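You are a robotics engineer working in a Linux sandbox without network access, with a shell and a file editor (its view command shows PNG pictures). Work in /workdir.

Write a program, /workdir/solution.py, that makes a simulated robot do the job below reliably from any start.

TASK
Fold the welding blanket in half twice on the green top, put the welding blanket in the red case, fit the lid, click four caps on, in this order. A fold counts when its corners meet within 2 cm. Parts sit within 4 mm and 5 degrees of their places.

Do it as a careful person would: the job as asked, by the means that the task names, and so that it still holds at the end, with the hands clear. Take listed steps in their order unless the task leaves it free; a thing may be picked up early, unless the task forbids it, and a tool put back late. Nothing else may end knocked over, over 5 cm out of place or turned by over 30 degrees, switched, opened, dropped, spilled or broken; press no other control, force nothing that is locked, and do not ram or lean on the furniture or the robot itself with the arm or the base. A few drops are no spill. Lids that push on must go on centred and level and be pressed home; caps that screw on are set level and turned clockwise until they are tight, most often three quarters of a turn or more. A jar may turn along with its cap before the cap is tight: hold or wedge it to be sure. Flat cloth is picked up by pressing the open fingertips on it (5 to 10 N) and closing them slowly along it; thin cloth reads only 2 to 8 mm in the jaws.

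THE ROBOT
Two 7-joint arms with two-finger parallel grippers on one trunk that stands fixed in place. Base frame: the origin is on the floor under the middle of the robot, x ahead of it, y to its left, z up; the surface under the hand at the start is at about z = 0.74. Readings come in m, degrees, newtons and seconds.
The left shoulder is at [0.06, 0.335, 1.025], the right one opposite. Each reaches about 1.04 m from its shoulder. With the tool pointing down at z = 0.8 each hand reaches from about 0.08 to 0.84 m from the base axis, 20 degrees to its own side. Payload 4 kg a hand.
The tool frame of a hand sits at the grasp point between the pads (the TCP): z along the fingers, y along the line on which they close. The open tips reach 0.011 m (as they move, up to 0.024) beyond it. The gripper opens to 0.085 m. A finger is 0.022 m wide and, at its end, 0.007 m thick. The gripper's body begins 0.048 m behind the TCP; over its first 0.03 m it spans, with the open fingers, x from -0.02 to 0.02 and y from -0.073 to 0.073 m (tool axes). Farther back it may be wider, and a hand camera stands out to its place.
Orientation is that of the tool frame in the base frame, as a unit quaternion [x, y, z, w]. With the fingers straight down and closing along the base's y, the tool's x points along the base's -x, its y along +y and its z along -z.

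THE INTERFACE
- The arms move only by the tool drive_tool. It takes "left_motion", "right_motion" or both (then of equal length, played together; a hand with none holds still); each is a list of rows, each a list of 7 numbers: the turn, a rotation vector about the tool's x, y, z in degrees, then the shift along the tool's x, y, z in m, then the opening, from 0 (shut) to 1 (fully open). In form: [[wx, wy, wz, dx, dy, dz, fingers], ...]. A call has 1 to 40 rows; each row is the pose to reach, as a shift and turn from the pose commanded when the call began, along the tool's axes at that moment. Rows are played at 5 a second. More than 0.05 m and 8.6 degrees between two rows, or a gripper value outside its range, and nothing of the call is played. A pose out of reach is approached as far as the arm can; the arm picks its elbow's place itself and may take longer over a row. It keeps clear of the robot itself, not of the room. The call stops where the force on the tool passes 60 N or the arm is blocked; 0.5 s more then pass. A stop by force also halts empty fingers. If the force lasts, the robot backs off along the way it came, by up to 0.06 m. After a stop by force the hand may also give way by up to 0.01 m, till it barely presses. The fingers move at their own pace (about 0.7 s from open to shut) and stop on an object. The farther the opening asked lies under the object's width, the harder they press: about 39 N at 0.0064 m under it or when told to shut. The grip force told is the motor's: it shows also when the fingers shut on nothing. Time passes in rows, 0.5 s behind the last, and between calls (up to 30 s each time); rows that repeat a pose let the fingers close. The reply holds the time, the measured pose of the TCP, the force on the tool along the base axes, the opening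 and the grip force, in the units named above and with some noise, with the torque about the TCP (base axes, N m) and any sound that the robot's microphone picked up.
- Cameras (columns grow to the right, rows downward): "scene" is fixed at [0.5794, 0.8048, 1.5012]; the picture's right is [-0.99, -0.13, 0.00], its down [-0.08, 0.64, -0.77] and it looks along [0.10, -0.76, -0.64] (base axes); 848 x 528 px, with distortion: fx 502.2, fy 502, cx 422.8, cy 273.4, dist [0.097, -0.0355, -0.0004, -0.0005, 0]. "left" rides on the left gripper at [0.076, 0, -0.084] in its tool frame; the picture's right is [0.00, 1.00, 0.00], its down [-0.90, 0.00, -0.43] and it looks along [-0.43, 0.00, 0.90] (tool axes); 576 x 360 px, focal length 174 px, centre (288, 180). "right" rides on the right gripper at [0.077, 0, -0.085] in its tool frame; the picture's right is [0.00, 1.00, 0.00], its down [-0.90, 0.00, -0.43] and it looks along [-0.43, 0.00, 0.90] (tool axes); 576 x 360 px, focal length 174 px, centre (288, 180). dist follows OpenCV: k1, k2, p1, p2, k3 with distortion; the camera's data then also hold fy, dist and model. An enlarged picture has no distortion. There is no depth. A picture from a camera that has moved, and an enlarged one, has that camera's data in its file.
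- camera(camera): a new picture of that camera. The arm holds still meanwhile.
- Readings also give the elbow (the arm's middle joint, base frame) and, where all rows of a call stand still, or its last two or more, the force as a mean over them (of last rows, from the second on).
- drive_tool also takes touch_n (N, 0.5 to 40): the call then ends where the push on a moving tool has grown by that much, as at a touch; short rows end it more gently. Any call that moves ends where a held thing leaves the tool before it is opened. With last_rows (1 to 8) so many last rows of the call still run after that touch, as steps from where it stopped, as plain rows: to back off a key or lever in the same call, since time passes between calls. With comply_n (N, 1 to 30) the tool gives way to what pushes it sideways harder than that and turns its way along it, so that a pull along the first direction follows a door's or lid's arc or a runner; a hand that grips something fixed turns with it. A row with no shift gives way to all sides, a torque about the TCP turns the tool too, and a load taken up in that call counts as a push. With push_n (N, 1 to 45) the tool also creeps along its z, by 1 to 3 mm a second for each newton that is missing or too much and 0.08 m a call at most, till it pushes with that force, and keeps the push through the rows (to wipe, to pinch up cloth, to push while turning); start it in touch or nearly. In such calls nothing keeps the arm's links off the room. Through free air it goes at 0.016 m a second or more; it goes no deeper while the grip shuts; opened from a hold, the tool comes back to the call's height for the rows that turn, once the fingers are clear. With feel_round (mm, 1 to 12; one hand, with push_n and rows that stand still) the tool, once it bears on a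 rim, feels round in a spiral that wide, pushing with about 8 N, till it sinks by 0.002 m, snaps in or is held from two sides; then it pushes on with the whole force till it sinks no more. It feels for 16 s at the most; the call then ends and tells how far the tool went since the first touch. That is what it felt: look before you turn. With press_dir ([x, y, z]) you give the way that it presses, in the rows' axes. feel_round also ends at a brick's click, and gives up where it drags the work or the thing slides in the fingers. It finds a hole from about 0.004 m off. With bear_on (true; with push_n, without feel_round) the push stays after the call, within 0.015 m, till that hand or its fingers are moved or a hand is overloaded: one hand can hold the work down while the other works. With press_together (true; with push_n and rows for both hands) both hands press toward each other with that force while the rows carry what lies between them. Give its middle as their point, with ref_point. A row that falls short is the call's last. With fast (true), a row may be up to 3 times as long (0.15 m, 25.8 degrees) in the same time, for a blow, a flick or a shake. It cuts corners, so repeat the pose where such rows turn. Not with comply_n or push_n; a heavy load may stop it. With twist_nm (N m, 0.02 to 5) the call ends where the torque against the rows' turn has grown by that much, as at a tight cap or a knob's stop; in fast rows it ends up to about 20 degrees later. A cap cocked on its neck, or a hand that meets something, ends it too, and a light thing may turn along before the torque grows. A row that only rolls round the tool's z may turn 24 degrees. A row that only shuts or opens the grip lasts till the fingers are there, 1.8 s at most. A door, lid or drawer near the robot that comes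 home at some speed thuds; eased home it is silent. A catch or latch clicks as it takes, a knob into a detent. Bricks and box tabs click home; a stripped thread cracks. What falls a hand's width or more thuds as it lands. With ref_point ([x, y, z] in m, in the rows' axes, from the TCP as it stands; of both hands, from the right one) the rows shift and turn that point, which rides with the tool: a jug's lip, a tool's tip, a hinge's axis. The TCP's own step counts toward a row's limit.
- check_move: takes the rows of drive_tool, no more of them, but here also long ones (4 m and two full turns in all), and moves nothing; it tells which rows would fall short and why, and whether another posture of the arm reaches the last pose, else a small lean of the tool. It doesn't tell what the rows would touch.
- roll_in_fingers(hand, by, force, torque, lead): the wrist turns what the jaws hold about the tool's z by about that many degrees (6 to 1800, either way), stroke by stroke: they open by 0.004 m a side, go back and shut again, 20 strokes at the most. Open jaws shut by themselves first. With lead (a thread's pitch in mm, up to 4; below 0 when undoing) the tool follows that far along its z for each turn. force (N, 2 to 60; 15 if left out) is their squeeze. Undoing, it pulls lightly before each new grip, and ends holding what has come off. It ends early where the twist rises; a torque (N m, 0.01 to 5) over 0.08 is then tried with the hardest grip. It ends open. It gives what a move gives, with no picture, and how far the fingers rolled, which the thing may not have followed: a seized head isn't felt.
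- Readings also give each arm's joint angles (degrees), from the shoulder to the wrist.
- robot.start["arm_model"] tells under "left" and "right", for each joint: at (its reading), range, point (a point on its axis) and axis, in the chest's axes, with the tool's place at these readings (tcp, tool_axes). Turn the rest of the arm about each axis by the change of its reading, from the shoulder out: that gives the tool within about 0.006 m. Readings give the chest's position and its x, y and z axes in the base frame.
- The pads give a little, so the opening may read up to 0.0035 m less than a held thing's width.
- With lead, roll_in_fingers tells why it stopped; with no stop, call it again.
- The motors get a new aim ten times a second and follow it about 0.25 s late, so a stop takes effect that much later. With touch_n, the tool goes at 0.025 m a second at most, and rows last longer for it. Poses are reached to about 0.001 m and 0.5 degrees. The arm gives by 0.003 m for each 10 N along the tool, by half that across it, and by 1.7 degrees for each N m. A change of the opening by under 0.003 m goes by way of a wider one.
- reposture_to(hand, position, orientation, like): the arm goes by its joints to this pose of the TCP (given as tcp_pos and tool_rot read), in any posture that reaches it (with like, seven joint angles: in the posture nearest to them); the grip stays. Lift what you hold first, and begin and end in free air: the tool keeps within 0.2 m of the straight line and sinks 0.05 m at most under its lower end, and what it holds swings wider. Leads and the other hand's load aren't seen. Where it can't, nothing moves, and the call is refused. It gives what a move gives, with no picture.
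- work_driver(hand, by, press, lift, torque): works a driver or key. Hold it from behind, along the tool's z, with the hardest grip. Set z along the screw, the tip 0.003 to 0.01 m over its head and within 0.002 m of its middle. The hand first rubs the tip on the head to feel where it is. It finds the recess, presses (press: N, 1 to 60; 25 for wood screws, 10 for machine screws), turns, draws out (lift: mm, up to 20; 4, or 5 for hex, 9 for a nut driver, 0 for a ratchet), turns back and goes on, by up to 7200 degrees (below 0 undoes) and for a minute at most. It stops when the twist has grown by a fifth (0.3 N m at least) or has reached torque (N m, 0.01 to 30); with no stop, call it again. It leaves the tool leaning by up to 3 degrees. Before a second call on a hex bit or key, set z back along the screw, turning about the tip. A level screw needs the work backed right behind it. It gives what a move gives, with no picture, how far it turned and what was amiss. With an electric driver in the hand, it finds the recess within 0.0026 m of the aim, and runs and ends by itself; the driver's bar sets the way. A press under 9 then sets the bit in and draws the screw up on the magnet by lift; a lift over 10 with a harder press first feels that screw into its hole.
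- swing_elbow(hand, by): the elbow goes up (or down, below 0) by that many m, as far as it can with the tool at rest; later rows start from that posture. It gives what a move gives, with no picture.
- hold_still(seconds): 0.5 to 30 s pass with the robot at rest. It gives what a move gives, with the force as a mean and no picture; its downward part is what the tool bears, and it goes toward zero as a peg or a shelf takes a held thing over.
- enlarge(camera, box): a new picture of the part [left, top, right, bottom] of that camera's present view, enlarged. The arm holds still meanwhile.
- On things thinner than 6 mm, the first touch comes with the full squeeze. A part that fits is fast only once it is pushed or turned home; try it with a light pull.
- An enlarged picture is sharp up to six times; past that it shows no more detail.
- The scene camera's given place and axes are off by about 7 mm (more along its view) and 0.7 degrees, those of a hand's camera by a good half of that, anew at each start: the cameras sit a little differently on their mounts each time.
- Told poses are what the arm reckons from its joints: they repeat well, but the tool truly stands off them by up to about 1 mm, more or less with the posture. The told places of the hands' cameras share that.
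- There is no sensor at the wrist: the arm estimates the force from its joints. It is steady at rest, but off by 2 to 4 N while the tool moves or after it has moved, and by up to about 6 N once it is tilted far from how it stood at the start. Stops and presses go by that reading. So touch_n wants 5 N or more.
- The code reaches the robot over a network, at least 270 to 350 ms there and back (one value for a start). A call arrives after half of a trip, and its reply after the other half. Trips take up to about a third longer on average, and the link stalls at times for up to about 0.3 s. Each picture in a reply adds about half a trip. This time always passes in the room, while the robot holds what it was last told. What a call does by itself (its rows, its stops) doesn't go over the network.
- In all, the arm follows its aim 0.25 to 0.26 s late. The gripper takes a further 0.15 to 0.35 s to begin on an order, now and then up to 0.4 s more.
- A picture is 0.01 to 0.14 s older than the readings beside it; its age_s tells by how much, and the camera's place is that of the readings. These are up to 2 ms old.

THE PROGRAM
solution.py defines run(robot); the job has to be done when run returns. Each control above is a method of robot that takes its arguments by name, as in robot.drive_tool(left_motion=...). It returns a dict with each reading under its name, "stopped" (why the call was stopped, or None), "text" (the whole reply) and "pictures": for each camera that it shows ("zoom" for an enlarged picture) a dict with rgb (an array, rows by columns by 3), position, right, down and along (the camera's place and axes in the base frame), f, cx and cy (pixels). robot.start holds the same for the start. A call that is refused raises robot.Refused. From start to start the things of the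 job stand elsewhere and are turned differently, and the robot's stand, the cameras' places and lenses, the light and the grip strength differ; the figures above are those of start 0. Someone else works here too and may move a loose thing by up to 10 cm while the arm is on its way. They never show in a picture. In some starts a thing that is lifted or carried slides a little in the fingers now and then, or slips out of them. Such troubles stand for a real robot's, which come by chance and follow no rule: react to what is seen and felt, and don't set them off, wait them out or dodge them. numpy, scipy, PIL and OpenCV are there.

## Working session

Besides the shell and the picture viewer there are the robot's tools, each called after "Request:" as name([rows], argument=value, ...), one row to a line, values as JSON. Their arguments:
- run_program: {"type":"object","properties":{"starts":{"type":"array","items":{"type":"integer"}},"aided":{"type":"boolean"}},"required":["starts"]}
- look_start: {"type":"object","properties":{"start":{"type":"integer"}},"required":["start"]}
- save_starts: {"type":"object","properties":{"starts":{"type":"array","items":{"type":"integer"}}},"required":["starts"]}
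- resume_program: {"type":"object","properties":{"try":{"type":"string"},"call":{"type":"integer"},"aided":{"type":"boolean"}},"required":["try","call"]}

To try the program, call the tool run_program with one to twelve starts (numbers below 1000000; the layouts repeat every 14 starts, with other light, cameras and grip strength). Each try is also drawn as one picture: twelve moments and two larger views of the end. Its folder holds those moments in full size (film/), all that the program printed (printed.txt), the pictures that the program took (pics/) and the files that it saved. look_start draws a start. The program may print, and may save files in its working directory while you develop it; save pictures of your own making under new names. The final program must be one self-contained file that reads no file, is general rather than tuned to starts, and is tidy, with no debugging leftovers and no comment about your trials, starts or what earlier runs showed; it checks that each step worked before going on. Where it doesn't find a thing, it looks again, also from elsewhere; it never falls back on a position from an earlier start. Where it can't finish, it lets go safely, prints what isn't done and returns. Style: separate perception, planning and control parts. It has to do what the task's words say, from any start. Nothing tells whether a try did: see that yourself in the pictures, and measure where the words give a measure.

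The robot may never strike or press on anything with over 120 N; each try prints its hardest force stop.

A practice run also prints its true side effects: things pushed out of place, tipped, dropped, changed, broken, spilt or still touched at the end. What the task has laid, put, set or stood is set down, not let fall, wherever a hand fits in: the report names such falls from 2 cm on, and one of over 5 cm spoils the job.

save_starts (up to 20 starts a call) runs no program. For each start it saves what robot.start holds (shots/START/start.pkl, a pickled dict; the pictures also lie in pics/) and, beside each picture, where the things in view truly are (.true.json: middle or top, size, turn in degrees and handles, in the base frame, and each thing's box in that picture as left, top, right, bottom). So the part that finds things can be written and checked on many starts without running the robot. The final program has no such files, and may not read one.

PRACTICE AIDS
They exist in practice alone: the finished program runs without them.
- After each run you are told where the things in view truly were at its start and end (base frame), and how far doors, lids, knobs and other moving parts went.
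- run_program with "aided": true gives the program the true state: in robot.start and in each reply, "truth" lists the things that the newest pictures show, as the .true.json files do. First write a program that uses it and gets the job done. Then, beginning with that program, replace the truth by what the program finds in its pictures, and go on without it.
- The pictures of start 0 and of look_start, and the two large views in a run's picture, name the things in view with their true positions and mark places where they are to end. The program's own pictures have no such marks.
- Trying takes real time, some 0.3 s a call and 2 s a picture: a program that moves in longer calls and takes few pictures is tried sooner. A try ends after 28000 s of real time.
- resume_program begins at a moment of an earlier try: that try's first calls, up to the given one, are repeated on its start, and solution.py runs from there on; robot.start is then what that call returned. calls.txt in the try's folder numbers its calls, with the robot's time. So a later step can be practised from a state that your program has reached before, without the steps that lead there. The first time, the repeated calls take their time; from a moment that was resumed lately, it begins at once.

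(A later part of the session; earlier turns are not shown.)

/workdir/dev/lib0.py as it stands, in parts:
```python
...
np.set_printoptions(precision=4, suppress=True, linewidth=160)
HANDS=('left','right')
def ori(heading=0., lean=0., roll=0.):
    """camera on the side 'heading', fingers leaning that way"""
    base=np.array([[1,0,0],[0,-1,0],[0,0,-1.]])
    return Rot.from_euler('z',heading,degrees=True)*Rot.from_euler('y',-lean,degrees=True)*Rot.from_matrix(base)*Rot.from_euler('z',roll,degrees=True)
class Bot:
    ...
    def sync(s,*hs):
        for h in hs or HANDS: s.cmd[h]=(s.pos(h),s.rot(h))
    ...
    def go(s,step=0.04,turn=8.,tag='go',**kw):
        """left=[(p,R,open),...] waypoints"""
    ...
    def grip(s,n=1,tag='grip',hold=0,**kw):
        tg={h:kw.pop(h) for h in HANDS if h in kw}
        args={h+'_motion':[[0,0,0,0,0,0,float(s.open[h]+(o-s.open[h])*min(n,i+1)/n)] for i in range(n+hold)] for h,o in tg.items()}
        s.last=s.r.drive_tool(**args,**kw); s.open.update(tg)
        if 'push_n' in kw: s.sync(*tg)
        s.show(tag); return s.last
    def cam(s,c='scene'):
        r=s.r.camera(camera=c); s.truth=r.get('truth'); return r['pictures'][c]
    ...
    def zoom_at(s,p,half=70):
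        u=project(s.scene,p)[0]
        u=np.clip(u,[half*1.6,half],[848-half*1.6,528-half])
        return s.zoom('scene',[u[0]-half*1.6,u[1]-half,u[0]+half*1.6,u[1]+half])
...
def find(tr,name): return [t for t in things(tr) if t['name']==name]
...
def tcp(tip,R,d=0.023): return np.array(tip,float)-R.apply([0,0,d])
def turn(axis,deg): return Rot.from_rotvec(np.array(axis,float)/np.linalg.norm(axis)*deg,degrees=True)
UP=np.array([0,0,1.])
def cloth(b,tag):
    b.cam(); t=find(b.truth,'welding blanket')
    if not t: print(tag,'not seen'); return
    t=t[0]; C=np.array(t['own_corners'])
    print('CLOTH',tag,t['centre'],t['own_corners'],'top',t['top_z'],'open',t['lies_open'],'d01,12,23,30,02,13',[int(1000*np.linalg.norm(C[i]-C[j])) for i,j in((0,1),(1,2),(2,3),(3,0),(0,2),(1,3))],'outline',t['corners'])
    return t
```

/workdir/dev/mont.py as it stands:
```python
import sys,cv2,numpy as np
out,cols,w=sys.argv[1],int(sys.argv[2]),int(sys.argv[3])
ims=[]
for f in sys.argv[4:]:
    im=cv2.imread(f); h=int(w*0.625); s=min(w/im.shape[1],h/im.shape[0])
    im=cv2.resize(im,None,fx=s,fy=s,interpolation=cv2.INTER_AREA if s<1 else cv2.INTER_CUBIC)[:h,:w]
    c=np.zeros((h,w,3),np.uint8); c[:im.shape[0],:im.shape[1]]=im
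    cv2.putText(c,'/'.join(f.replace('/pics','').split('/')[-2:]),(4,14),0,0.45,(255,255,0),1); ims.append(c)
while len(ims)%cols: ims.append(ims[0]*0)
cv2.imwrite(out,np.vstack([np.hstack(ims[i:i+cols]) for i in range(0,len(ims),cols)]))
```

Request:
run_program(starts=[0,2,11], aided=true)

```text
start 0: the program ran to its end; ended at 77 s after 41 calls; force stops 0; side effects: none; picture: runs/003_start0/film.png
truly, at the start (base frame, m): welding blanket middle [0.734, -0.071, 0.741], its own corners [[0.535, 0.14, 0.741], [0.529, -0.262, 0.741], [0.926, -0.275, 0.741], [0.933, 0.126, 0.741]], 100% lying open; green top top [0.87, -0.05, 0.74], turned -90.0 degrees; blanket case top [0.715, -0.435, 0.744], turned -90.0 degrees; case lid middle [0.758, 0.323, 0.758], turned 92.0 degrees; black cap middle [0.551, 0.202, 0.748], turned -95.0 degrees; black cap middle [0.547, 0.325, 0.748], turned 1.0 degrees; black cap middle [0.554, 0.252, 0.748], turned -32.0 degrees; black cap middle [0.568, 0.399, 0.748], turned 9.0 degrees; red case middle [0.715, -0.435, 0.773], turned -90.0 degrees
truly, at the end (base frame, m): welding blanket middle [0.696, -0.093, 0.756], its own corners [[0.595, -0.055, 0.741], [0.771, -0.146, 0.741], [0.778, -0.058, 0.756], [0.688, -0.065, 0.742]], 19% lying open; green top top [0.87, -0.05, 0.74], turned -90.0 degrees; blanket case top [0.715, -0.435, 0.744], turned -90.0 degrees; case lid middle [0.758, 0.323, 0.758], turned 92.0 degrees; black cap middle [0.551, 0.202, 0.748], turned -95.0 degrees; black cap middle [0.547, 0.325, 0.748], turned 1.0 degrees; black cap middle [0.554, 0.252, 0.748], turned -32.0 degrees; black cap middle [0.568, 0.399, 0.748], turned 9.0 degrees
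0716  0.7602] F[-0.7, -0.3, -0.6] w 0.0344 0.1 j4 69.2 |
[touch] t=44.6 real=98 stop=stopped in row 13 (right hand): the force on the tool changed by as mu []
    l tip [0.51   0.2298 0.9795] F[0.2, 1.1, -2.1] w 0.0851 0.0 j4 106.9 | r tip [ 0.6677 -0.0715  0.7425] F[-2.0, 0.6, 0.6] w 0.0344 0.1 j4 69.5 |
[grip] t=52.0 real=114 stop=None []
    l tip [0.5099 0.2298 0.9796] F[-0.5, 1.0, -2.5] w 0.0851 0.0 j4 106.9 | r tip [ 0.669 -0.071  0.743] F[-2.2, -1.8, 9.2] w 0.0052 5.7 j4 69.6 |
[grip] t=53.2 real=117 stop=None []
    l tip [0.5099 0.2298 0.9796] F[-0.7, 0.8, -2.4] w 0.0851 0.1 j4 106.9 | r tip [ 0.669 -0.071  0.743] F[-2.3, -1.7, 9.8] w 0.0052 5.1 j4 69.5 |
[go] t=55.5 real=124 stop=None []
    l tip [0.51   0.2298 0.9795] F[-0.3, 1.4, -2.5] w 0.0851 0.1 j4 106.9 | r tip [ 0.6654 -0.0704  0.8326] F[-2.4, -0.5, -0.9] w 0.0016 38.6 j4 65.2 |
[go] t=61.4 real=141 stop=None []
    l tip [0.5101 0.2298 0.9795] F[-0.7, 0.1, -0.6] w 0.0851 0.1 j4 106.9 | r tip [ 0.6667 -0.0698  0.9728] F[-2.2, 1.2, -1.0] w 0.002 38.7 j4 37.0 |
CLOTH hang2 [0.662, -0.085, 0.83] [[0.553, -0.001, 0.741], [0.709, -0.173, 0.742], [0.689, -0.079, 0.76], [0.635, -0.052, 0.757]] top 0.979 open 0.17 d01,12,23,30,02,13 [232, 97, 60, 97, 157, 142] outline [[0.691, 0.015, 0.775], [0.553, -0.001, 0.741], [0.597, -0.153, 0.81], [0.709, -0.173, 0.742]]
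[go] t=68.5 real=170 stop=None []
    l tip [0.51   0.2297 0.9795] F[0.3, 1.4, -1.5] w 0.0851 0.1 j4 106.9 | r tip [ 0.5803 -0.0702  0.765 ] F[-1.6, 0.3, -1.4] w 0.0016 38.2 j4 125.2 |
CLOTH laid2 [0.695, -0.093, 0.757] [[0.595, -0.055, 0.741], [0.771, -0.146, 0.741], [0.777, -0.058, 0.758], [0.688, -0.065, 0.742]] top 0.797 open 0.19 d01,12,23,30,02,13 [198, 89, 90, 93, 182, 115] outline [[0.74, 0.004, 0.752], [0.582, -0.064, 0.764], [0.605, -0.124, 0.758], [0.78, -0.182, 0.758]]
[grip] t=71.2 real=179 stop=None []
    l tip [0.51   0.2298 0.9795] F[0.1, 2.2, -0.8] w 0.0851 0.0 j4 106.9 | r tip [ 0.5806 -0.0701  0.7654] F[-2.6, 0.8, -1.6] w 0.0259 0.1 j4 125.1 |
[go] t=75.5 real=182 stop=None []
    l tip [0.5101 0.2297 0.9796] F[-0.2, 1.2, -2.1] w 0.0851 0.2 j4 106.9 | r tip [ 0.608  -0.0701  0.9767] F[-1.7, 0.0, -1.6] w 0.0848 0.1 j4 80.4 |
CLOTH fold2 [0.696, -0.093, 0.756] [[0.595, -0.055, 0.741], [0.771, -0.146, 0.741], [0.778, -0.058, 0.756], [0.688, -0.065, 0.742]] top 0.795 open 0.19 d01,12,23,30,02,13 [198, 89, 91, 93, 183, 115] outline [[0.74, 0.004, 0.752], [0.579, -0.065, 0.754], [0.588, -0.11, 0.751], [0.781, -0.182, 0.758]]

start 2: the program ran to its end; ended at 86 s after 41 calls; force stops 0; side effects: none; picture: runs/003_start2/film.png
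truly, at the start (base frame, m): welding blanket middle [0.723, -0.067, 0.741], its own corners [[0.513, 0.132, 0.741], [0.529, -0.269, 0.741], [0.926, -0.259, 0.741], [0.91, 0.141, 0.741]], 100% lying open; green top top [0.87, -0.05, 0.74], turned -90.0 degrees; blanket case top [0.715, -0.435, 0.744], turned -90.0 degrees; case lid middle [0.76, 0.354, 0.758], turned -6.0 degrees; black cap middle [0.563, 0.335, 0.748], turned 173.0 degrees; black cap middle [0.553, 0.262, 0.748], turned 1.0 degrees; black cap middle [0.534, 0.177, 0.748], turned -104.0 degrees; black cap middle [0.559, 0.464, 0.748], turned -56.0 degrees; red case middle [0.715, -0.435, 0.773], turned -90.0 degrees
truly, at the end (base frame, m): welding blanket middle [0.642, -0.143, 0.755], its own corners [[0.74, -0.177, 0.741], [0.638, -0.091, 0.767], [0.766, -0.164, 0.744], [0.723, -0.048, 0.748]], 21% lying open; green top top [0.87, -0.05, 0.74], turned -90.0 degrees; blanket case top [0.715, -0.435, 0.744], turned -90.0 degrees; case lid middle [0.76, 0.354, 0.758], turned -6.0 degrees; black cap middle [0.563, 0.335, 0.748], turned 173.0 degrees; black cap middle [0.553, 0.262, 0.748], turned 1.0 degrees; black cap middle [0.534, 0.177, 0.748], turned -104.0 degrees; black cap middle [0.559, 0.464, 0.748], turned -56.0 degrees; red case middle [0.715, -0.435, 0.773], turned -90.0 degrees
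 0.761 ] F[-0.5, -0.2, 1.6] w 0.0509 0.0 j4 69.6 |
[touch] t=56.6 real=118 stop=stopped in row 12 (right hand): the force on the tool changed by as mu []
    l tip [0.5078 0.232  0.9785] F[0.2, -1.2, 1.8] w 0.0851 0.1 j4 107.5 | r tip [ 0.6987 -0.148   0.7442] F[-0.7, 0.3, 2.7] w 0.0509 0.3 j4 69.9 |
[grip] t=59.6 real=128 stop=None []
    l tip [0.5077 0.2321 0.9785] F[-0.1, -0.8, 1.9] w 0.0851 0.0 j4 107.5 | r tip [ 0.6994 -0.1447  0.7471] F[-0.3, 1.4, 8.2] w 0.0045 28.4 j4 69.9 |
[grip] t=60.9 real=132 stop=None []
    l tip [0.5077 0.2321 0.9785] F[-0.1, -0.8, 1.8] w 0.0851 0.0 j4 107.5 | r tip [ 0.6994 -0.1447  0.7471] F[0.0, 1.7, 8.3] w 0.0045 28.8 j4 69.9 |
[go] t=64.0 real=143 stop=None []
    l tip [0.5078 0.232  0.9785] F[0.5, -0.6, 1.7] w 0.0851 0.1 j4 107.5 | r tip [ 0.6968 -0.1516  0.8335] F[-0.3, -1.0, 0.3] w 0.0045 28.0 j4 66.0 |
[go] t=69.9 real=166 stop=None []
    l tip [0.5078 0.2321 0.9785] F[1.1, -1.7, 1.4] w 0.0851 0.1 j4 107.6 | r tip [ 0.6977 -0.1508  0.9743] F[0.3, -1.0, -0.9] w 0.0045 27.4 j4 32.7 |
CLOTH hang2 [0.697, -0.146, 0.904] [[0.681, -0.177, 0.772], [0.708, -0.104, 0.919], [0.705, -0.165, 0.778], [0.729, -0.086, 0.801]] top 0.994 open 0.1 d01,12,23,30,02,13 [166, 153, 85, 106, 27, 121] outline [[0.639, -0.08, 0.838], [0.656, -0.211, 0.941], [0.746, -0.226, 0.826], [0.776, -0.088, 0.926]]
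[go] t=76.7 real=200 stop=None []
    l tip [0.5078 0.2321 0.9785] F[0.7, -1.0, 1.5] w 0.0851 0.0 j4 107.5 | r tip [ 0.5793 -0.1475  0.7656] F[-1.9, 0.5, 3.0] w 0.0045 26.9 j4 131.3 |
CLOTH laid2 [0.642, -0.143, 0.756] [[0.74, -0.177, 0.741], [0.637, -0.091, 0.768], [0.763, -0.163, 0.743], [0.722, -0.049, 0.748]] top 0.792 open 0.2 d01,12,23,30,02,13 [136, 147, 121, 129, 27, 96] outline [[0.722, -0.049, 0.748], [0.571, -0.115, 0.777], [0.606, -0.24, 0.755], [0.744, -0.222, 0.742]]
[grip] t=79.5 real=211 stop=None []
    l tip [0.5078 0.232  0.9785] F[0.9, -1.0, 1.4] w 0.0851 0.1 j4 107.5 | r tip [ 0.5798 -0.1479  0.7657] F[-3.1, 1.2, 2.5] w 0.0253 0.1 j4 131.2 |
[go] t=83.9 real=218 stop=None []
    l tip [0.5078 0.2321 0.9785] F[1.2, -0.5, 1.2] w 0.0851 0.0 j4 107.6 | r tip [ 0.6077 -0.148   0.9782] F[-1.0, 0.8, -1.6] w 0.0848 0.1 j4 85.1 |
CLOTH fold2 [0.642, -0.143, 0.755] [[0.74, -0.177, 0.741], [0.638, -0.091, 0.767], [0.766, -0.164, 0.744], [0.723, -0.048, 0.748]] top 0.79 open 0.21 d01,12,23,30,02,13 [135, 149, 123, 130, 29, 97] outline [[0.723, -0.048, 0.748], [0.564, -0.123, 0.756], [0.607, -0.241, 0.755], [0.75, -0.209, 0.743]]

start 11: the program ran to its end; ended at 71 s after 41 calls; force stops 0; side effects: none; picture: runs/003_start11/film.png
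truly, at the start (base frame, m): welding blanket middle [0.737, -0.022, 0.741], its own corners [[0.531, 0.181, 0.741], [0.539, -0.22, 0.741], [0.936, -0.219, 0.741], [0.929, 0.183, 0.741]], 100% lying open; green top top [0.87, 0.0, 0.74], turned -90.0 degrees; blanket case top [0.715, -0.385, 0.744], turned -90.0 degrees; case lid middle [0.736, 0.461, 0.758], turned -1.0 degrees; black cap middle [0.765, 0.249, 0.748], turned -90.0 degrees; black cap middle [0.575, 0.284, 0.748], turned -173.0 degrees; black cap middle [0.572, 0.336, 0.748], turned 79.0 degrees; black cap middle [0.567, 0.424, 0.748], turned 35.0 degrees; red case middle [0.715, -0.385, 0.773], turned -90.0 degrees
truly, at the end (base frame, m): welding blanket middle [0.737, -0.022, 0.741], its own corners [[0.531, 0.181, 0.741], [0.539, -0.22, 0.741], [0.936, -0.219, 0.741], [0.929, 0.183, 0.741]], 100% lying open; green top top [0.87, 0.0, 0.74], turned -90.0 degrees; blanket case top [0.715, -0.385, 0.744], turned -90.0 degrees; case lid middle [0.736, 0.461, 0.758], turned -1.0 degrees; black cap middle [0.765, 0.249, 0.748], turned -90.0 degrees; black cap middle [0.575, 0.284, 0.748], turned -173.0 degrees; black cap middle [0.572, 0.336, 0.748], turned 79.0 degrees; black cap middle [0.567, 0.424, 0.748], turned 35.0 degrees
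short by 0.003 m and 0.0 degrees)']
    l tip [0.4119 0.5742 0.9983] F[-0.5, 0.8, 0.6] w 0.0659 0.2 j4 104.6 | r tip [ 0.3589 -0.3507  0.8431] F[0.1, 3.6, 0.2] w 0.0724 0.1 j4 145.1 |
[grip] t=43.5 real=37 stop=None []
    l tip [0.4119 0.5743 0.9983] F[0.9, 1.1, -0.3] w 0.0659 0.0 j4 104.6 | r tip [ 0.3615 -0.3521  0.8352] F[-0.5, 1.7, 2.1] w 0.0 19.6 j4 145.3 |
[grip] t=44.9 real=38 stop=None []
    l tip [0.4119 0.5743 0.9983] F[1.0, 1.8, -0.8] w 0.0659 0.0 j4 104.6 | r tip [ 0.3615 -0.3523  0.8352] F[-0.6, 0.6, 0.6] w 0.0 19.4 j4 145.3 |
[go] t=51.5 real=43 stop=None []
    l tip [0.4119 0.5743 0.9982] F[0.8, 1.1, -1.0] w 0.0659 0.0 j4 104.6 | r tip [ 0.7362 -0.0215  0.838 ] F[0.6, 1.9, 0.1] w 0.0 19.3 j4 30.4 |
[go] t=54.7 real=48 stop=None ['right hand out of reach, approached as far as the arm can: row 7 (row 7: joint 4 at its end (1 is at the shoulder); short by 0.009 m and 0.0 degrees)']
    l tip [0.4118 0.5743 0.9983] F[-0.2, 0.8, -1.0] w 0.0659 0.1 j4 104.6 | r tip [ 0.7352 -0.0223  0.9518] F[0.6, 2.7, -0.5] w 0.0 19.3 j4 2.2 |
CLOTH hang2 [0.737, -0.022, 0.741] [[0.531, 0.181, 0.741], [0.539, -0.22, 0.741], [0.936, -0.219, 0.741], [0.929, 0.183, 0.741]] top 0.741 open 1.0 d01,12,23,30,02,13 [401, 397, 402, 398, 569, 560] outline [[0.929, 0.183, 0.741], [0.531, 0.181, 0.741], [0.539, -0.22, 0.741], [0.936, -0.219, 0.741]]
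[go] t=63.0 real=56 stop=None []
    l tip [0.4118 0.5743 0.9983] F[0.1, 2.5, 0.2] w 0.0659 0.1 j4 104.5 | r tip [ 0.5811 -0.0201  0.7655] F[2.4, 3.3, -0.3] w 0.0 19.9 j4 117.8 |
CLOTH laid2 [0.737, -0.022, 0.741] [[0.531, 0.181, 0.741], [0.539, -0.22, 0.741], [0.936, -0.219, 0.741], [0.929, 0.183, 0.741]] top 0.741 open 1.0 d01,12,23,30,02,13 [401, 397, 402, 398, 569, 560] outline [[0.929, 0.183, 0.741], [0.531, 0.181, 0.741], [0.539, -0.22, 0.741], [0.936, -0.219, 0.741]]
[grip] t=65.8 real=60 stop=None []
    l tip [0.4119 0.5743 0.9983] F[0.4, 2.5, -0.2] w 0.0659 0.1 j4 104.6 | r tip [ 0.581  -0.0201  0.7654] F[2.3, 3.1, 0.5] w 0.0259 0.1 j4 117.8 |
[go] t=69.8 real=62 stop=None []
    l tip [0.4119 0.5743 0.9983] F[-0.7, 0.7, 0.1] w 0.0659 0.1 j4 104.6 | r tip [ 0.6082 -0.0207  0.9768] F[-0.7, 2.6, -0.4] w 0.0853 0.0 j4 70.9 |
CLOTH fold2 [0.737, -0.022, 0.741] [[0.531, 0.181, 0.741], [0.539, -0.22, 0.741], [0.936, -0.219, 0.741], [0.929, 0.183, 0.741]] top 0.741 open 1.0 d01,12,23,30,02,13 [401, 397, 402, 398, 569, 560] outline [[0.929, 0.183, 0.741], [0.531, 0.181, 0.741], [0.539, -0.22, 0.741], [0.936, -0.219, 0.741]]
```

```bash
cd /workdir/runs; ls; grep -H CLOTH */printed.txt | cut -c1-270
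```

```text
002_start0
003_start0
003_start11
003_start2
003_start0/printed.txt:CLOTH hang [0.732, -0.069, 0.859] [[0.712, 0.118, 0.759], [0.737, -0.226, 0.759], [0.736, -0.243, 0.759], [0.751, 0.11, 0.763]] top 0.963 open 0.09 d01,12,23,30,02,13 [344, 17, 353, 40, 361, 336] outline [[0.752, 0.111, 0.78], [0.706, 0.116, 0.792
003_start0/printed.txt:CLOTH laid [0.667, -0.068, 0.746] [[0.759, 0.13, 0.741], [0.741, -0.233, 0.741], [0.754, -0.263, 0.741], [0.762, 0.12, 0.743]] top 0.77 open 0.45 d01,12,23,30,02,13 [363, 32, 383, 10, 393, 353] outline [[0.759, 0.13, 0.741], [0.563, 0.112, 0.745],
003_start0/printed.txt:CLOTH fold1 [0.667, -0.07, 0.744] [[0.758, 0.13, 0.741], [0.74, -0.234, 0.742], [0.754, -0.265, 0.741], [0.761, 0.119, 0.743]] top 0.764 open 0.47 d01,12,23,30,02,13 [364, 34, 384, 11, 395, 353] outline [[0.758, 0.13, 0.741], [0.563, 0.116, 0.741]
003_start0/printed.txt:CLOTH hang2 [0.662, -0.085, 0.83] [[0.553, -0.001, 0.741], [0.709, -0.173, 0.742], [0.689, -0.079, 0.76], [0.635, -0.052, 0.757]] top 0.979 open 0.17 d01,12,23,30,02,13 [232, 97, 60, 97, 157, 142] outline [[0.691, 0.015, 0.775], [0.553, -0.001, 0.
003_start0/printed.txt:CLOTH laid2 [0.695, -0.093, 0.757] [[0.595, -0.055, 0.741], [0.771, -0.146, 0.741], [0.777, -0.058, 0.758], [0.688, -0.065, 0.742]] top 0.797 open 0.19 d01,12,23,30,02,13 [198, 89, 90, 93, 182, 115] outline [[0.74, 0.004, 0.752], [0.582, -0.064, 0
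003_start0/printed.txt:CLOTH fold2 [0.696, -0.093, 0.756] [[0.595, -0.055, 0.741], [0.771, -0.146, 0.741], [0.778, -0.058, 0.756], [0.688, -0.065, 0.742]] top 0.795 open 0.19 d01,12,23,30,02,13 [198, 89, 91, 93, 183, 115] outline [[0.74, 0.004, 0.752], [0.579, -0.065, 0
003_start11/printed.txt:CLOTH hang [0.737, -0.022, 0.741] [[0.531, 0.181, 0.741], [0.539, -0.22, 0.741], [0.936, -0.219, 0.741], [0.929, 0.183, 0.741]] top 0.741 open 1.0 d01,12,23,30,02,13 [401, 397, 402, 398, 569, 560] outline [[0.929, 0.183, 0.741], [0.531, 0.181, 0.
003_start11/printed.txt:CLOTH laid [0.737, -0.022, 0.741] [[0.531, 0.181, 0.741], [0.539, -0.22, 0.741], [0.936, -0.219, 0.741], [0.929, 0.183, 0.741]] top 0.741 open 1.0 d01,12,23,30,02,13 [401, 397, 402, 398, 569, 560] outline [[0.929, 0.183, 0.741], [0.531, 0.181, 0.
003_start11/printed.txt:CLOTH fold1 [0.737, -0.022, 0.741] [[0.531, 0.181, 0.741], [0.539, -0.22, 0.741], [0.936, -0.219, 0.741], [0.929, 0.183, 0.741]] top 0.741 open 1.0 d01,12,23,30,02,13 [401, 397, 402, 398, 569, 560] outline [[0.929, 0.183, 0.741], [0.531, 0.181, 0
003_start11/printed.txt:CLOTH hang2 [0.737, -0.022, 0.741] [[0.531, 0.181, 0.741], [0.539, -0.22, 0.741], [0.936, -0.219, 0.741], [0.929, 0.183, 0.741]] top 0.741 open 1.0 d01,12,23,30,02,13 [401, 397, 402, 398, 569, 560] outline [[0.929, 0.183, 0.741], [0.531, 0.181, 0
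003_start11/printed.txt:CLOTH laid2 [0.737, -0.022, 0.741] [[0.531, 0.181, 0.741], [0.539, -0.22, 0.741], [0.936, -0.219, 0.741], [0.929, 0.183, 0.741]] top 0.741 open 1.0 d01,12,23,30,02,13 [401, 397, 402, 398, 569, 560] outline [[0.929, 0.183, 0.741], [0.531, 0.181, 0
003_start11/printed.txt:CLOTH fold2 [0.737, -0.022, 0.741] [[0.531, 0.181, 0.741], [0.539, -0.22, 0.741], [0.936, -0.219, 0.741], [0.929, 0.183, 0.741]] top 0.741 open 1.0 d01,12,23,30,02,13 [401, 397, 402, 398, 569, 560] outline [[0.929, 0.183, 0.741], [0.531, 0.181, 0
003_start2/printed.txt:CLOTH hang [0.723, -0.134, 0.815] [[0.55, -0.025, 0.741], [0.701, -0.201, 0.767], [0.716, -0.245, 0.789], [0.889, -0.04, 0.741]] top 0.972 open 0.38 d01,12,23,30,02,13 [233, 51, 272, 339, 279, 248] outline [[0.581, -0.012, 0.741], [0.567, -0.072, 
003_start2/printed.txt:CLOTH laid [0.697, -0.149, 0.75] [[0.565, -0.099, 0.741], [0.734, -0.197, 0.741], [0.734, -0.241, 0.741], [0.885, -0.054, 0.741]] top 0.778 open 0.39 d01,12,23,30,02,13 [195, 43, 240, 323, 220, 207] outline [[0.749, 0.012, 0.743], [0.571, -0.255, 
003_start2/printed.txt:CLOTH fold1 [0.697, -0.148, 0.75] [[0.565, -0.099, 0.741], [0.734, -0.197, 0.741], [0.734, -0.241, 0.741], [0.885, -0.054, 0.741]] top 0.778 open 0.39 d01,12,23,30,02,13 [195, 43, 240, 323, 220, 207] outline [[0.749, 0.012, 0.743], [0.57, -0.256, 
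003_start2/printed.txt:CLOTH hang2 [0.697, -0.146, 0.904] [[0.681, -0.177, 0.772], [0.708, -0.104, 0.919], [0.705, -0.165, 0.778], [0.729, -0.086, 0.801]] top 0.994 open 0.1 d01,12,23,30,02,13 [166, 153, 85, 106, 27, 121] outline [[0.639, -0.08, 0.838], [0.656, -0.211, 
003_start2/printed.txt:CLOTH laid2 [0.642, -0.143, 0.756] [[0.74, -0.177, 0.741], [0.637, -0.091, 0.768], [0.763, -0.163, 0.743], [0.722, -0.049, 0.748]] top 0.792 open 0.2 d01,12,23,30,02,13 [136, 147, 121, 129, 27, 96] outline [[0.722, -0.049, 0.748], [0.571, -0.115, 
003_start2/printed.txt:CLOTH fold2 [0.642, -0.143, 0.755] [[0.74, -0.177, 0.741], [0.638, -0.091, 0.767], [0.766, -0.164, 0.744], [0.723, -0.048, 0.748]] top 0.79 open 0.21 d01,12,23,30,02,13 [135, 149, 123, 130, 29, 97] outline [[0.723, -0.048, 0.748], [0.564, -0.123, 
```

```bash
cd /workdir; head -3 runs/003_start11/printed.txt | cut -c1-400; head -12 runs/003_start2/printed.txt | cut -c1-300;  head -12 runs/003_start0/printed.txt | cut -c1-200; R=runs/003_start0/pics; python3 dev/mont.py pics/a.png 3 560 $R/*zoom.png
```

```text
[go] t=2.0 real=1 stop=None ['left hand out of reach, approached as far as the arm can: row 6 (row 6: joint 6, 7 at its end (1 is at the shoulder); short by 0.003 m and 2.0 degrees)']
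    l tip [0.5218 0.292  1.0133] F[0.2, 2.6, 1.0] w 0.0853 0.2 j4 78.5 | r tip [ 0.5299 -0.2204  0.9786] F[2.1, 2.7, 0.3] w 0.0853 0.0 j4 77.7 |
[touch] t=6.0 real=4 stop=None []
[go] t=5.2 real=3 stop=None []
    l tip [0.7191 0.047  0.7557] F[0.1, -0.2, 0.6] w 0.0512 0.0 j4 47.4 | r tip [ 0.7285 -0.1816  0.7559] F[0.2, -0.9, 2.0] w 0.0512 0.1 j4 46.2 |
[touch] t=8.4 real=7 stop=stopped in row 12 (left hand): the force on the tool changed by as muc []
    l tip [0.7193 0.0474 0.741 ] F[0.7, -1.1, 2.5] w 0.0512 0.0 j4 47.4 | r tip [ 0.7281 -0.1815  0.7555] F[0.1, -1.0, 0.9] w 0.0512 0.0 j4 46.4 |
[touch] t=11.3 real=12 stop=stopped in row 10 (right hand): the force on the tool changed by as mu []
    l tip [0.7194 0.0475 0.7411] F[1.0, -0.7, 1.8] w 0.0512 0.7 j4 47.6 | r tip [ 0.7287 -0.1816  0.7431] F[-0.1, -1.0, 2.9] w 0.0512 0.0 j4 46.4 |
[grip] t=24.9 real=45 stop=None []
    l tip [0.7205 0.046  0.7445] F[0.6, -1.0, 7.1] w 0.0067 4.8 j4 47.4 | r tip [ 0.7294 -0.1807  0.7466] F[1.0, 0.4, 6.9] w 0.0019 32.6 j4 46.3 |
[grip] t=26.2 real=49 stop=None []
    l tip [0.7205 0.046  0.7445] F[0.6, -0.8, 7.0] w 0.0067 4.5 j4 47.4 | r tip [ 0.7294 -0.1807  0.7466] F[0.8, 0.6, 7.0] w 0.0019 32.8 j4 46.3 |
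[go] t=28.2 real=56 stop=stopped in row 4 (left hand): the held thing left the tool; the comman []
    l tip [0.7202 0.0477 0.7745] F[2.0, 0.6, 2.3] w 0.0 20.5 j4 46.7 | r tip [ 0.7288 -0.1824  0.7751] F[2.0, -2.1, 1.7] w 0.0019 32.9 j4 45.7 |
[go] t=5.1 real=3 stop=None []
    l tip [0.7365 0.0436 0.7556] F[-0.2, 1.6, -0.8] w 0.0337 0.1 j4 36.8 | r tip [ 0.7323 -0.1866  0.755 ] F[-1.2, -0.7, 0.7] w 0.0337 0.1 j4 48.2 |
[touch] t=8.0 real=8 stop=stopped in row 10 (left hand): the force on the tool changed by as muc []
    l tip [0.7373 0.0436 0.7442] F[1.2, 2.3, -0.3] w 0.0337 0.0 j4 36.6 | r tip [ 0.732  -0.1864  0.755 ] F[-1.4, 1.1, -0.2] w 0.0337 0.0 j4 48.3 |
[touch] t=10.8 real=14 stop=stopped in row 10 (right hand): the force on the tool changed by as mu []
    l tip [0.7362 0.0437 0.7444] F[1.7, 2.7, -1.5] w 0.0337 0.0 j4 37.0 | r tip [ 0.7325 -0.1862  0.7438] F[-2.4, -0.1, -0.5] w 0.0337 0.2 j4 48.1 |
[grip] t=14.3 real=24 stop=None []
    l tip [0.7394 0.042  0.7452] F[2.4, -0.1, 5.8] w 0.002 38.9 j4 36.9 | r tip [ 0.7331 -0.1849  0.7445] F[-2.5, 0.5, 7.2] w 0.002 38.5 j4 48.6 |
[grip] t=15.5 real=27 stop=None []
    l tip [0.7394 0.042  0.7452] F[2.7, 0.0, 6.0] w 0.002 38.9 j4 36.9 | r tip [ 0.7331 -0.1849  0.7445] F[-2.1, 0.5, 7.5] w 0.002 38.1 j4 48.6 |
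[go] t=18.0 real=37 stop=None []
    l tip [0.7336 0.0434 0.8408] F[-0.4, -1.9, -0.8] w 0.002 38.5 j4 30.5 | r tip [ 0.7315 -0.1846  0.8439] F[-1.6, 2.9, -2.4] w 0.002 38.6 j4 43.1 |
```

View /workdir/pics/a.png

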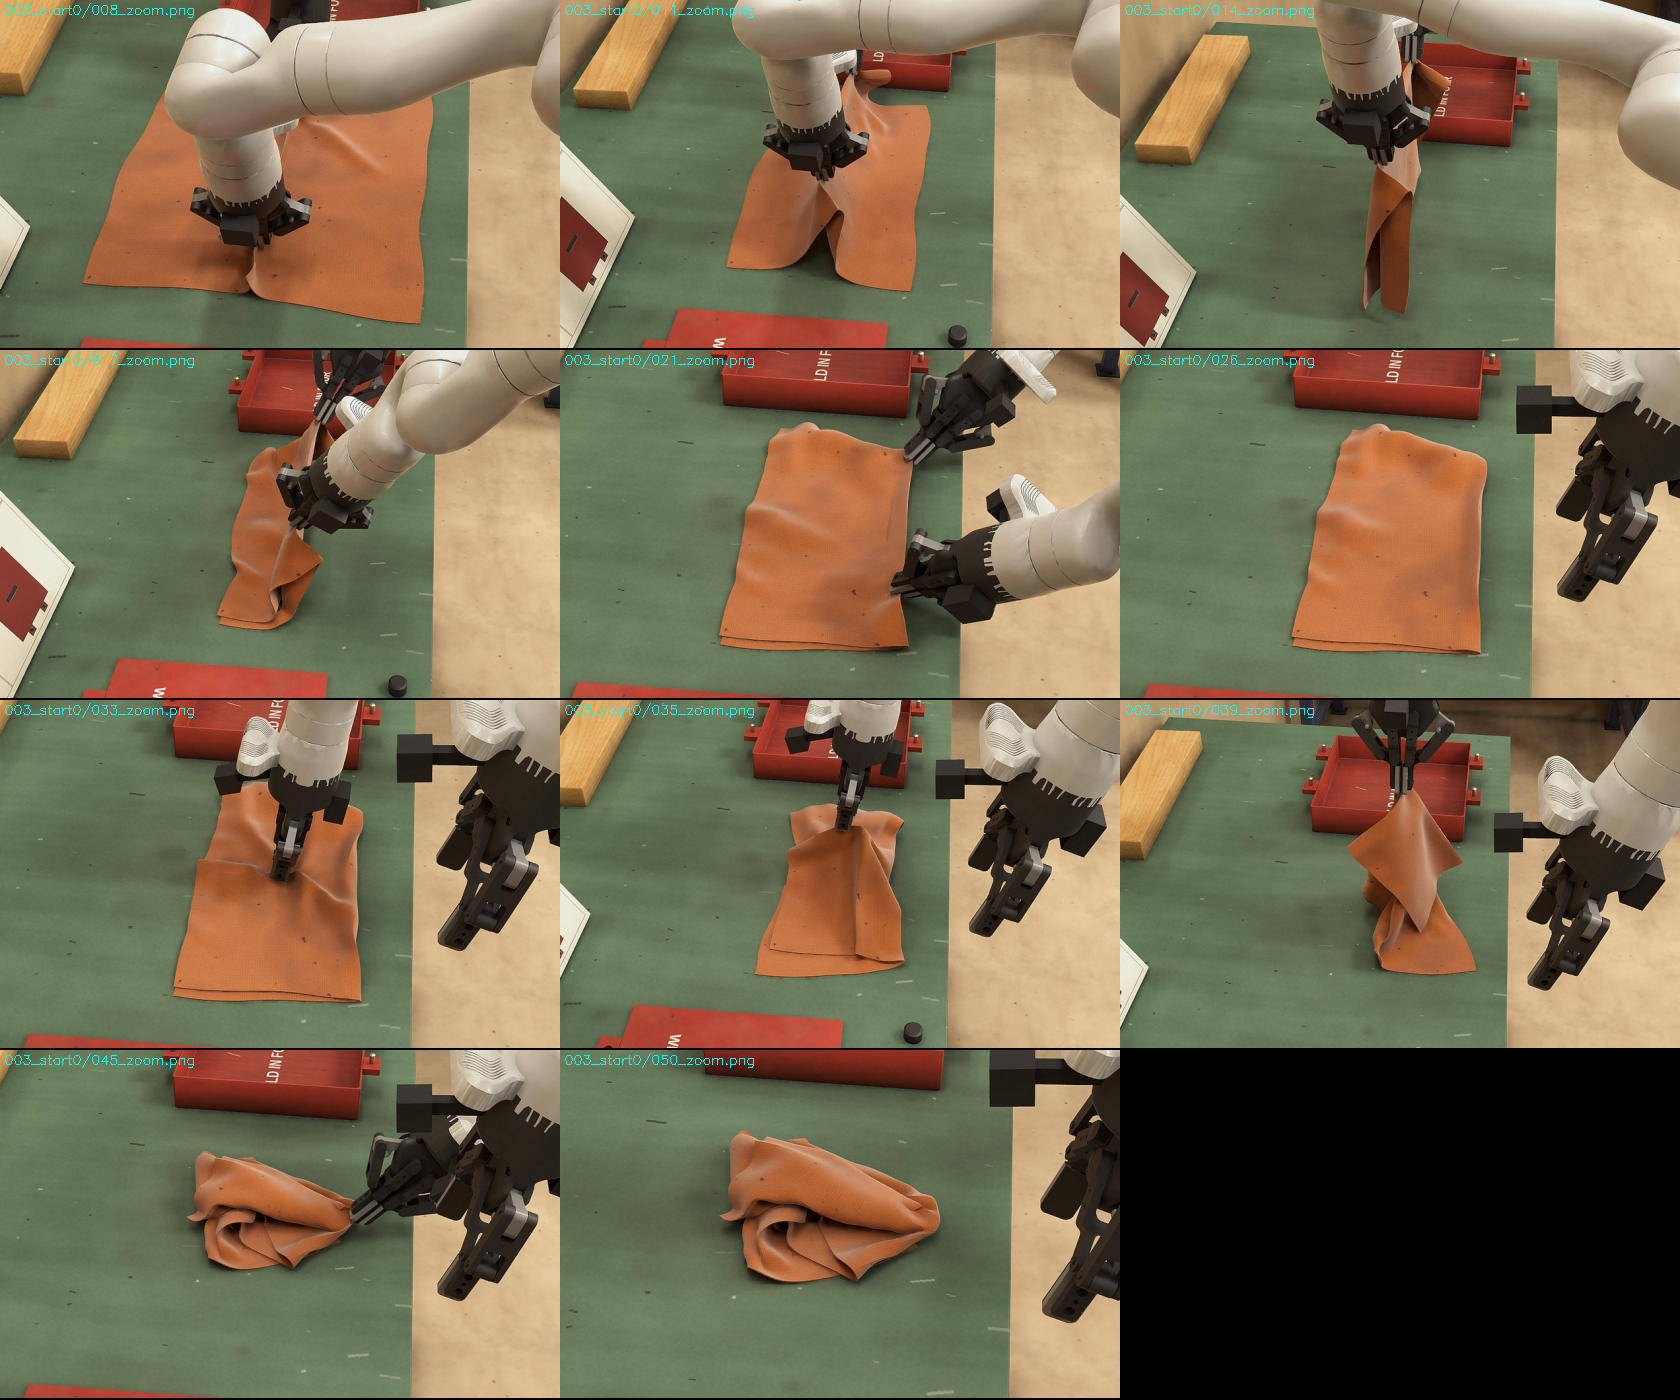

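```bash
cd /workdir/dev; python3 - <<'EOF'
s=open('lib0.py').read()
s=s.replace("HANDS=('left','right')","""HANDS=('left','right'); sg={'left':1,'right':-1}
import builtins
def print(*a):
    with open('log.txt','a') as f: builtins.print(*a,file=f)""")
s=s.replace(",'outline',t['corners'])",")")
s+='''
def flip(b,y=0):
    way={}
    for h in HANDS:
        d=np.sign(b.last[h+'_joint angles'][6])*sg[h]
        way[h]=[([.53,y+sg[h]*.27,1.02],ori(180+90*d),1),([.6,y+sg[h]*.27,1.],ori(0,20),1)]
    b.go(**way)
def squeeze(b,hs,**kw):
    for k in range(3):
        weak=[h for h in hs if b.last[h+'_grasp_force']<18]
        if not weak: return
        b.grip(n=1,hold=1,tag='resq',**{h:0.012 for h in weak})
        b.grip(n=1,hold=1,tag='resq0',**{h:0 for h in weak})
'''
open('lib0.py','w').write(s)
EOF
cat > e3.py <<'EOF'
def run(robot):
    b=Bot(robot); b.scene=robot.start['pictures']['scene']
    T=find(robot.start['truth'],'welding blanket')[0]
    op,half,n={0.734:(0.4,.175,6),0.723:(0.4,.185,3),0.737:(0.3,.175,1),0.738:(0.5,.175,1),0.741:(0.4,.165,1),0.722:(0.6,.18,2)}[T['centre'][0]]
    C=np.array(T['corners']); c=C.mean(0)
    far={h:[p for p in C if p[0]>c[0] and (p[1]>c[1])==(h=='left')][0] for h in HANDS}
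    near={h:[p for p in C if p[0]<c[0] and (p[1]>c[1])==(h=='left')][0] for h in HANDS}
    v=far['left']+near['left']-far['right']-near['right']; v[2]=0; v/=np.linalg.norm(v); yaw=np.degrees(np.arctan2(-v[0],v[1]))
    c=np.array(T['centre'])
    flip(b,c[1])
    R={h:ori(yaw-90*sg[h],22) for h in HANDS}
    g={h:c+sg[h]*half*v for h in HANDS}
    b.go(**{h:[(tcp(g[h]+[0,0,.1],R[h]),R[h],op),(tcp(g[h]+[0,0,.015],R[h]),R[h],op)] for h in HANDS})
    for h in HANDS:
        b.go(**{h:(tcp(g[h]+[0,0,-.015],R[h]),R[h])},step=0.002,touch_n=6,tag='touch')
    pd=list(R['left'].inv().apply(-UP))
    b.grip(n=2,left=op,right=op,push_n=7,press_dir=pd)
    b.grip(n=n,hold=1,left=0,right=0,push_n=7,press_dir=pd)
    squeeze(b,HANDS)
    b.zoom_at(c,90)
    b.go(**{h:(tcp(g[h]+[0,0,.11],R[h]),R[h]) for h in HANDS},step=0.02)
    b.go(**{h:(tcp(g[h]+[0,0,.22],R[h]),R[h]) for h in HANDS},step=0.02)
    b.sync(); cloth(b,'hang'); b.zoom_at(c+[0,0,.1],110)
    def pose(h,x,z,a):
        Rk=turn([0,-1,0],a)*ori(-90*sg[h],22)
        return (tcp([x,c[1]+sg[h]*half,0.741+z],Rk),Rk)
    b.go(**{h:[pose(h,.82,.23,18)] for h in HANDS},step=0.02)
    b.go(**{h:[pose(h,.78,.17,20),pose(h,.71,.11,30),pose(h,.64,.05,40),pose(h,.59,.02,45)] for h in HANDS},step=0.02)
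    b.grip(n=1,hold=1,left=0.25,right=0.25)
    b.go(**{h:[pose(h,.56,.04,45),pose(h,.53,.08,45),([.5,c[1]+sg[h]*.3,1.],ori(0,20),1)] for h in HANDS},step=0.025)
    T=cloth(b,'fold1'); c=np.array(T['centre']); c[2]=.741;  b.zoom_at(c,90); b.cam()
EOF
cat lib0.py e3.py > ../solution.py
```

```text
(no output)
```

Request:
run_program(starts=[0,2,11,8,4,10], aided=true)

```text
start 0: the program ran to its end; ended at 44 s after 18 calls; force stops 0; side effects: none; picture: runs/004_start0/film.png
truly, at the start (base frame, m): welding blanket middle [0.734, -0.071, 0.741], its own corners [[0.535, 0.14, 0.741], [0.529, -0.262, 0.741], [0.926, -0.275, 0.741], [0.933, 0.126, 0.741]], 100% lying open; green top top [0.87, -0.05, 0.74], turned -90.0 degrees; blanket case top [0.715, -0.435, 0.744], turned -90.0 degrees; case lid middle [0.758, 0.323, 0.758], turned 92.0 degrees; black cap middle [0.551, 0.202, 0.748], turned -95.0 degrees; black cap middle [0.547, 0.325, 0.748], turned 1.0 degrees; black cap middle [0.554, 0.252, 0.748], turned -32.0 degrees; black cap middle [0.568, 0.399, 0.748], turned 9.0 degrees; red case middle [0.715, -0.435, 0.773], turned -90.0 degrees
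truly, at the end (base frame, m): welding blanket middle [0.679, -0.071, 0.742], its own corners [[0.769, 0.138, 0.741], [0.771, -0.262, 0.741], [0.771, -0.272, 0.742], [0.775, 0.129, 0.742]], 52% lying open; green top top [0.87, -0.05, 0.74], turned -90.0 degrees; blanket case top [0.715, -0.435, 0.744], turned -90.0 degrees; case lid middle [0.758, 0.323, 0.758], turned 92.0 degrees; black cap middle [0.551, 0.202, 0.748], turned -95.0 degrees; black cap middle [0.547, 0.325, 0.748], turned 1.0 degrees; black cap middle [0.554, 0.252, 0.748], turned -32.0 degrees; black cap middle [0.568, 0.399, 0.748], turned 9.0 degrees; red case middle [0.715, -0.435, 0.773], turned -90.0 degrees

start 2: the program ran to its end; ended at 82 s after 24 calls; force stops 0; side effects: none; picture: runs/004_start2/film.png
truly, at the start (base frame, m): welding blanket middle [0.723, -0.067, 0.741], its own corners [[0.513, 0.132, 0.741], [0.529, -0.269, 0.741], [0.926, -0.259, 0.741], [0.91, 0.141, 0.741]], 100% lying open; green top top [0.87, -0.05, 0.74], turned -90.0 degrees; blanket case top [0.715, -0.435, 0.744], turned -90.0 degrees; case lid middle [0.76, 0.354, 0.758], turned -6.0 degrees; black cap middle [0.563, 0.335, 0.748], turned 173.0 degrees; black cap middle [0.553, 0.262, 0.748], turned 1.0 degrees; black cap middle [0.534, 0.177, 0.748], turned -104.0 degrees; black cap middle [0.559, 0.464, 0.748], turned -56.0 degrees; red case middle [0.715, -0.435, 0.773], turned -90.0 degrees
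truly, at the end (base frame, m): welding blanket middle [0.679, -0.064, 0.742], its own corners [[0.773, 0.143, 0.741], [0.769, -0.257, 0.741], [0.77, -0.267, 0.742], [0.765, 0.133, 0.743]], 52% lying open; green top top [0.87, -0.05, 0.74], turned -90.0 degrees; blanket case top [0.715, -0.435, 0.744], turned -90.0 degrees; case lid middle [0.76, 0.354, 0.758], turned -6.0 degrees; black cap middle [0.563, 0.335, 0.748], turned 173.0 degrees; black cap middle [0.553, 0.262, 0.748], turned 1.0 degrees; black cap middle [0.534, 0.177, 0.748], turned -104.0 degrees; black cap middle [0.559, 0.464, 0.748], turned -56.0 degrees; red case middle [0.715, -0.435, 0.773], turned -90.0 degrees

start 11: the program ran to its end; ended at 40 s after 18 calls; force stops 0; side effects: none; picture: runs/004_start11/film.png
truly, at the start (base frame, m): welding blanket middle [0.737, -0.022, 0.741], its own corners [[0.531, 0.181, 0.741], [0.539, -0.22, 0.741], [0.936, -0.219, 0.741], [0.929, 0.183, 0.741]], 100% lying open; green top top [0.87, 0.0, 0.74], turned -90.0 degrees; blanket case top [0.715, -0.385, 0.744], turned -90.0 degrees; case lid middle [0.736, 0.461, 0.758], turned -1.0 degrees; black cap middle [0.765, 0.249, 0.748], turned -90.0 degrees; black cap middle [0.575, 0.284, 0.748], turned -173.0 degrees; black cap middle [0.572, 0.336, 0.748], turned 79.0 degrees; black cap middle [0.567, 0.424, 0.748], turned 35.0 degrees; red case middle [0.715, -0.385, 0.773], turned -90.0 degrees
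truly, at the end (base frame, m): welding blanket middle [0.734, 0.08, 0.746], its own corners [[0.776, 0.179, 0.744], [0.567, 0.008, 0.741], [0.917, -0.063, 0.741], [0.766, 0.196, 0.75]], 50% lying open; green top top [0.87, 0.0, 0.74], turned -90.0 degrees; blanket case top [0.715, -0.385, 0.744], turned -90.0 degrees; case lid middle [0.736, 0.461, 0.758], turned -1.0 degrees; black cap middle [0.765, 0.249, 0.748], turned -90.0 degrees; black cap middle [0.575, 0.284, 0.748], turned -173.0 degrees; black cap middle [0.572, 0.336, 0.748], turned 79.0 degrees; black cap middle [0.567, 0.424, 0.748], turned 35.0 degrees; red case middle [0.715, -0.385, 0.773], turned -90.0 degrees

start 8: the program ran to its end; ended at 39 s after 18 calls; force stops 0; side effects: none; picture: runs/004_start8/film.png
truly, at the start (base frame, m): welding blanket middle [0.738, -0.114, 0.741], its own corners [[0.53, 0.087, 0.741], [0.542, -0.314, 0.741], [0.939, -0.309, 0.741], [0.927, 0.093, 0.741]], 100% lying open; green top top [0.87, -0.1, 0.74], turned -90.0 degrees; blanket case top [0.715, -0.485, 0.744], turned -90.0 degrees; case lid middle [0.765, 0.308, 0.758], turned -170.0 degrees; black cap middle [0.56, 0.137, 0.748], turned -68.0 degrees; black cap middle [0.554, 0.212, 0.748], turned 72.0 degrees; black cap middle [0.578, 0.337, 0.748], turned -155.0 degrees; black cap middle [0.541, 0.418, 0.748], turned -119.0 degrees; red case middle [0.715, -0.485, 0.773], turned -90.0 degrees
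truly, at the end (base frame, m): welding blanket middle [0.68, -0.114, 0.742], its own corners [[0.768, 0.095, 0.741], [0.771, -0.304, 0.741], [0.774, -0.315, 0.742], [0.774, 0.086, 0.742]], 54% lying open; green top top [0.87, -0.1, 0.74], turned -90.0 degrees; blanket case top [0.715, -0.485, 0.744], turned -90.0 degrees; case lid middle [0.765, 0.308, 0.758], turned -170.0 degrees; black cap middle [0.56, 0.137, 0.748], turned -68.0 degrees; black cap middle [0.554, 0.212, 0.748], turned 72.0 degrees; black cap middle [0.578, 0.337, 0.748], turned -155.0 degrees; black cap middle [0.541, 0.418, 0.748], turned -119.0 degrees; red case middle [0.715, -0.485, 0.773], turned -90.0 degrees

start 4: the program ran to its end; ended at 39 s after 18 calls; force stops 0; side effects: none; picture: runs/004_start4/film.png
truly, at the start (base frame, m): welding blanket middle [0.741, -0.014, 0.741], its own corners [[0.522, 0.175, 0.741], [0.556, -0.225, 0.741], [0.953, -0.197, 0.741], [0.918, 0.202, 0.741]], 100% lying open; green top top [0.87, 0.0, 0.74], turned -90.0 degrees; blanket case top [0.715, -0.385, 0.744], turned -90.0 degrees; case lid middle [0.771, 0.431, 0.758], turned -90.0 degrees; black cap middle [0.571, 0.295, 0.748], turned 29.0 degrees; black cap middle [0.68, 0.226, 0.748], turned 118.0 degrees; black cap middle [0.583, 0.382, 0.748], turned -35.0 degrees; black cap middle [0.738, 0.247, 0.748], turned -61.0 degrees; red case middle [0.715, -0.385, 0.773], turned -90.0 degrees
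truly, at the end (base frame, m): welding blanket middle [0.676, -0.012, 0.743], its own corners [[0.743, 0.193, 0.741], [0.768, -0.199, 0.741], [0.771, -0.212, 0.741], [0.759, 0.185, 0.755]], 51% lying open; green top top [0.87, 0.0, 0.74], turned -90.0 degrees; blanket case top [0.715, -0.385, 0.744], turned -90.0 degrees; case lid middle [0.771, 0.431, 0.758], turned -90.0 degrees; black cap middle [0.571, 0.295, 0.748], turned 29.0 degrees; black cap middle [0.68, 0.226, 0.748], turned 118.0 degrees; black cap middle [0.583, 0.382, 0.748], turned -35.0 degrees; black cap middle [0.738, 0.247, 0.748], turned -61.0 degrees; red case middle [0.715, -0.385, 0.773], turned -90.0 degrees

start 10: the program ran to its end; ended at 83 s after 24 calls; force stops 0; side effects: none; picture: runs/004_start10/film.png
truly, at the start (base frame, m): welding blanket middle [0.722, -0.131, 0.741], its own corners [[0.513, 0.069, 0.741], [0.527, -0.332, 0.741], [0.924, -0.324, 0.741], [0.91, 0.076, 0.741]], 100% lying open; green top top [0.87, -0.1, 0.74], turned -90.0 degrees; blanket case top [0.715, -0.485, 0.744], turned -90.0 degrees; case lid middle [0.783, 0.316, 0.758], turned 90.0 degrees; black cap middle [0.542, 0.365, 0.748], turned -179.0 degrees; black cap middle [0.55, 0.167, 0.748], turned -93.0 degrees; black cap middle [0.558, 0.43, 0.748], turned 33.0 degrees; black cap middle [0.642, 0.144, 0.748], turned -12.0 degrees
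truly, at the end (base frame, m): welding blanket middle [0.679, -0.129, 0.742], its own corners [[0.785, 0.072, 0.741], [0.771, -0.321, 0.741], [0.771, -0.326, 0.742], [0.737, 0.068, 0.742]], 52% lying open; green top top [0.87, -0.1, 0.74], turned -90.0 degrees; blanket case top [0.715, -0.485, 0.744], turned -90.0 degrees; case lid middle [0.783, 0.316, 0.758], turned 90.0 degrees; black cap middle [0.542, 0.365, 0.748], turned -179.0 degrees; black cap middle [0.55, 0.167, 0.748], turned -93.0 degrees; black cap middle [0.558, 0.43, 0.748], turned 33.0 degrees; black cap middle [0.642, 0.144, 0.748], turned -12.0 degrees; red case middle [0.715, -0.485, 0.773], turned -90.0 degrees
```

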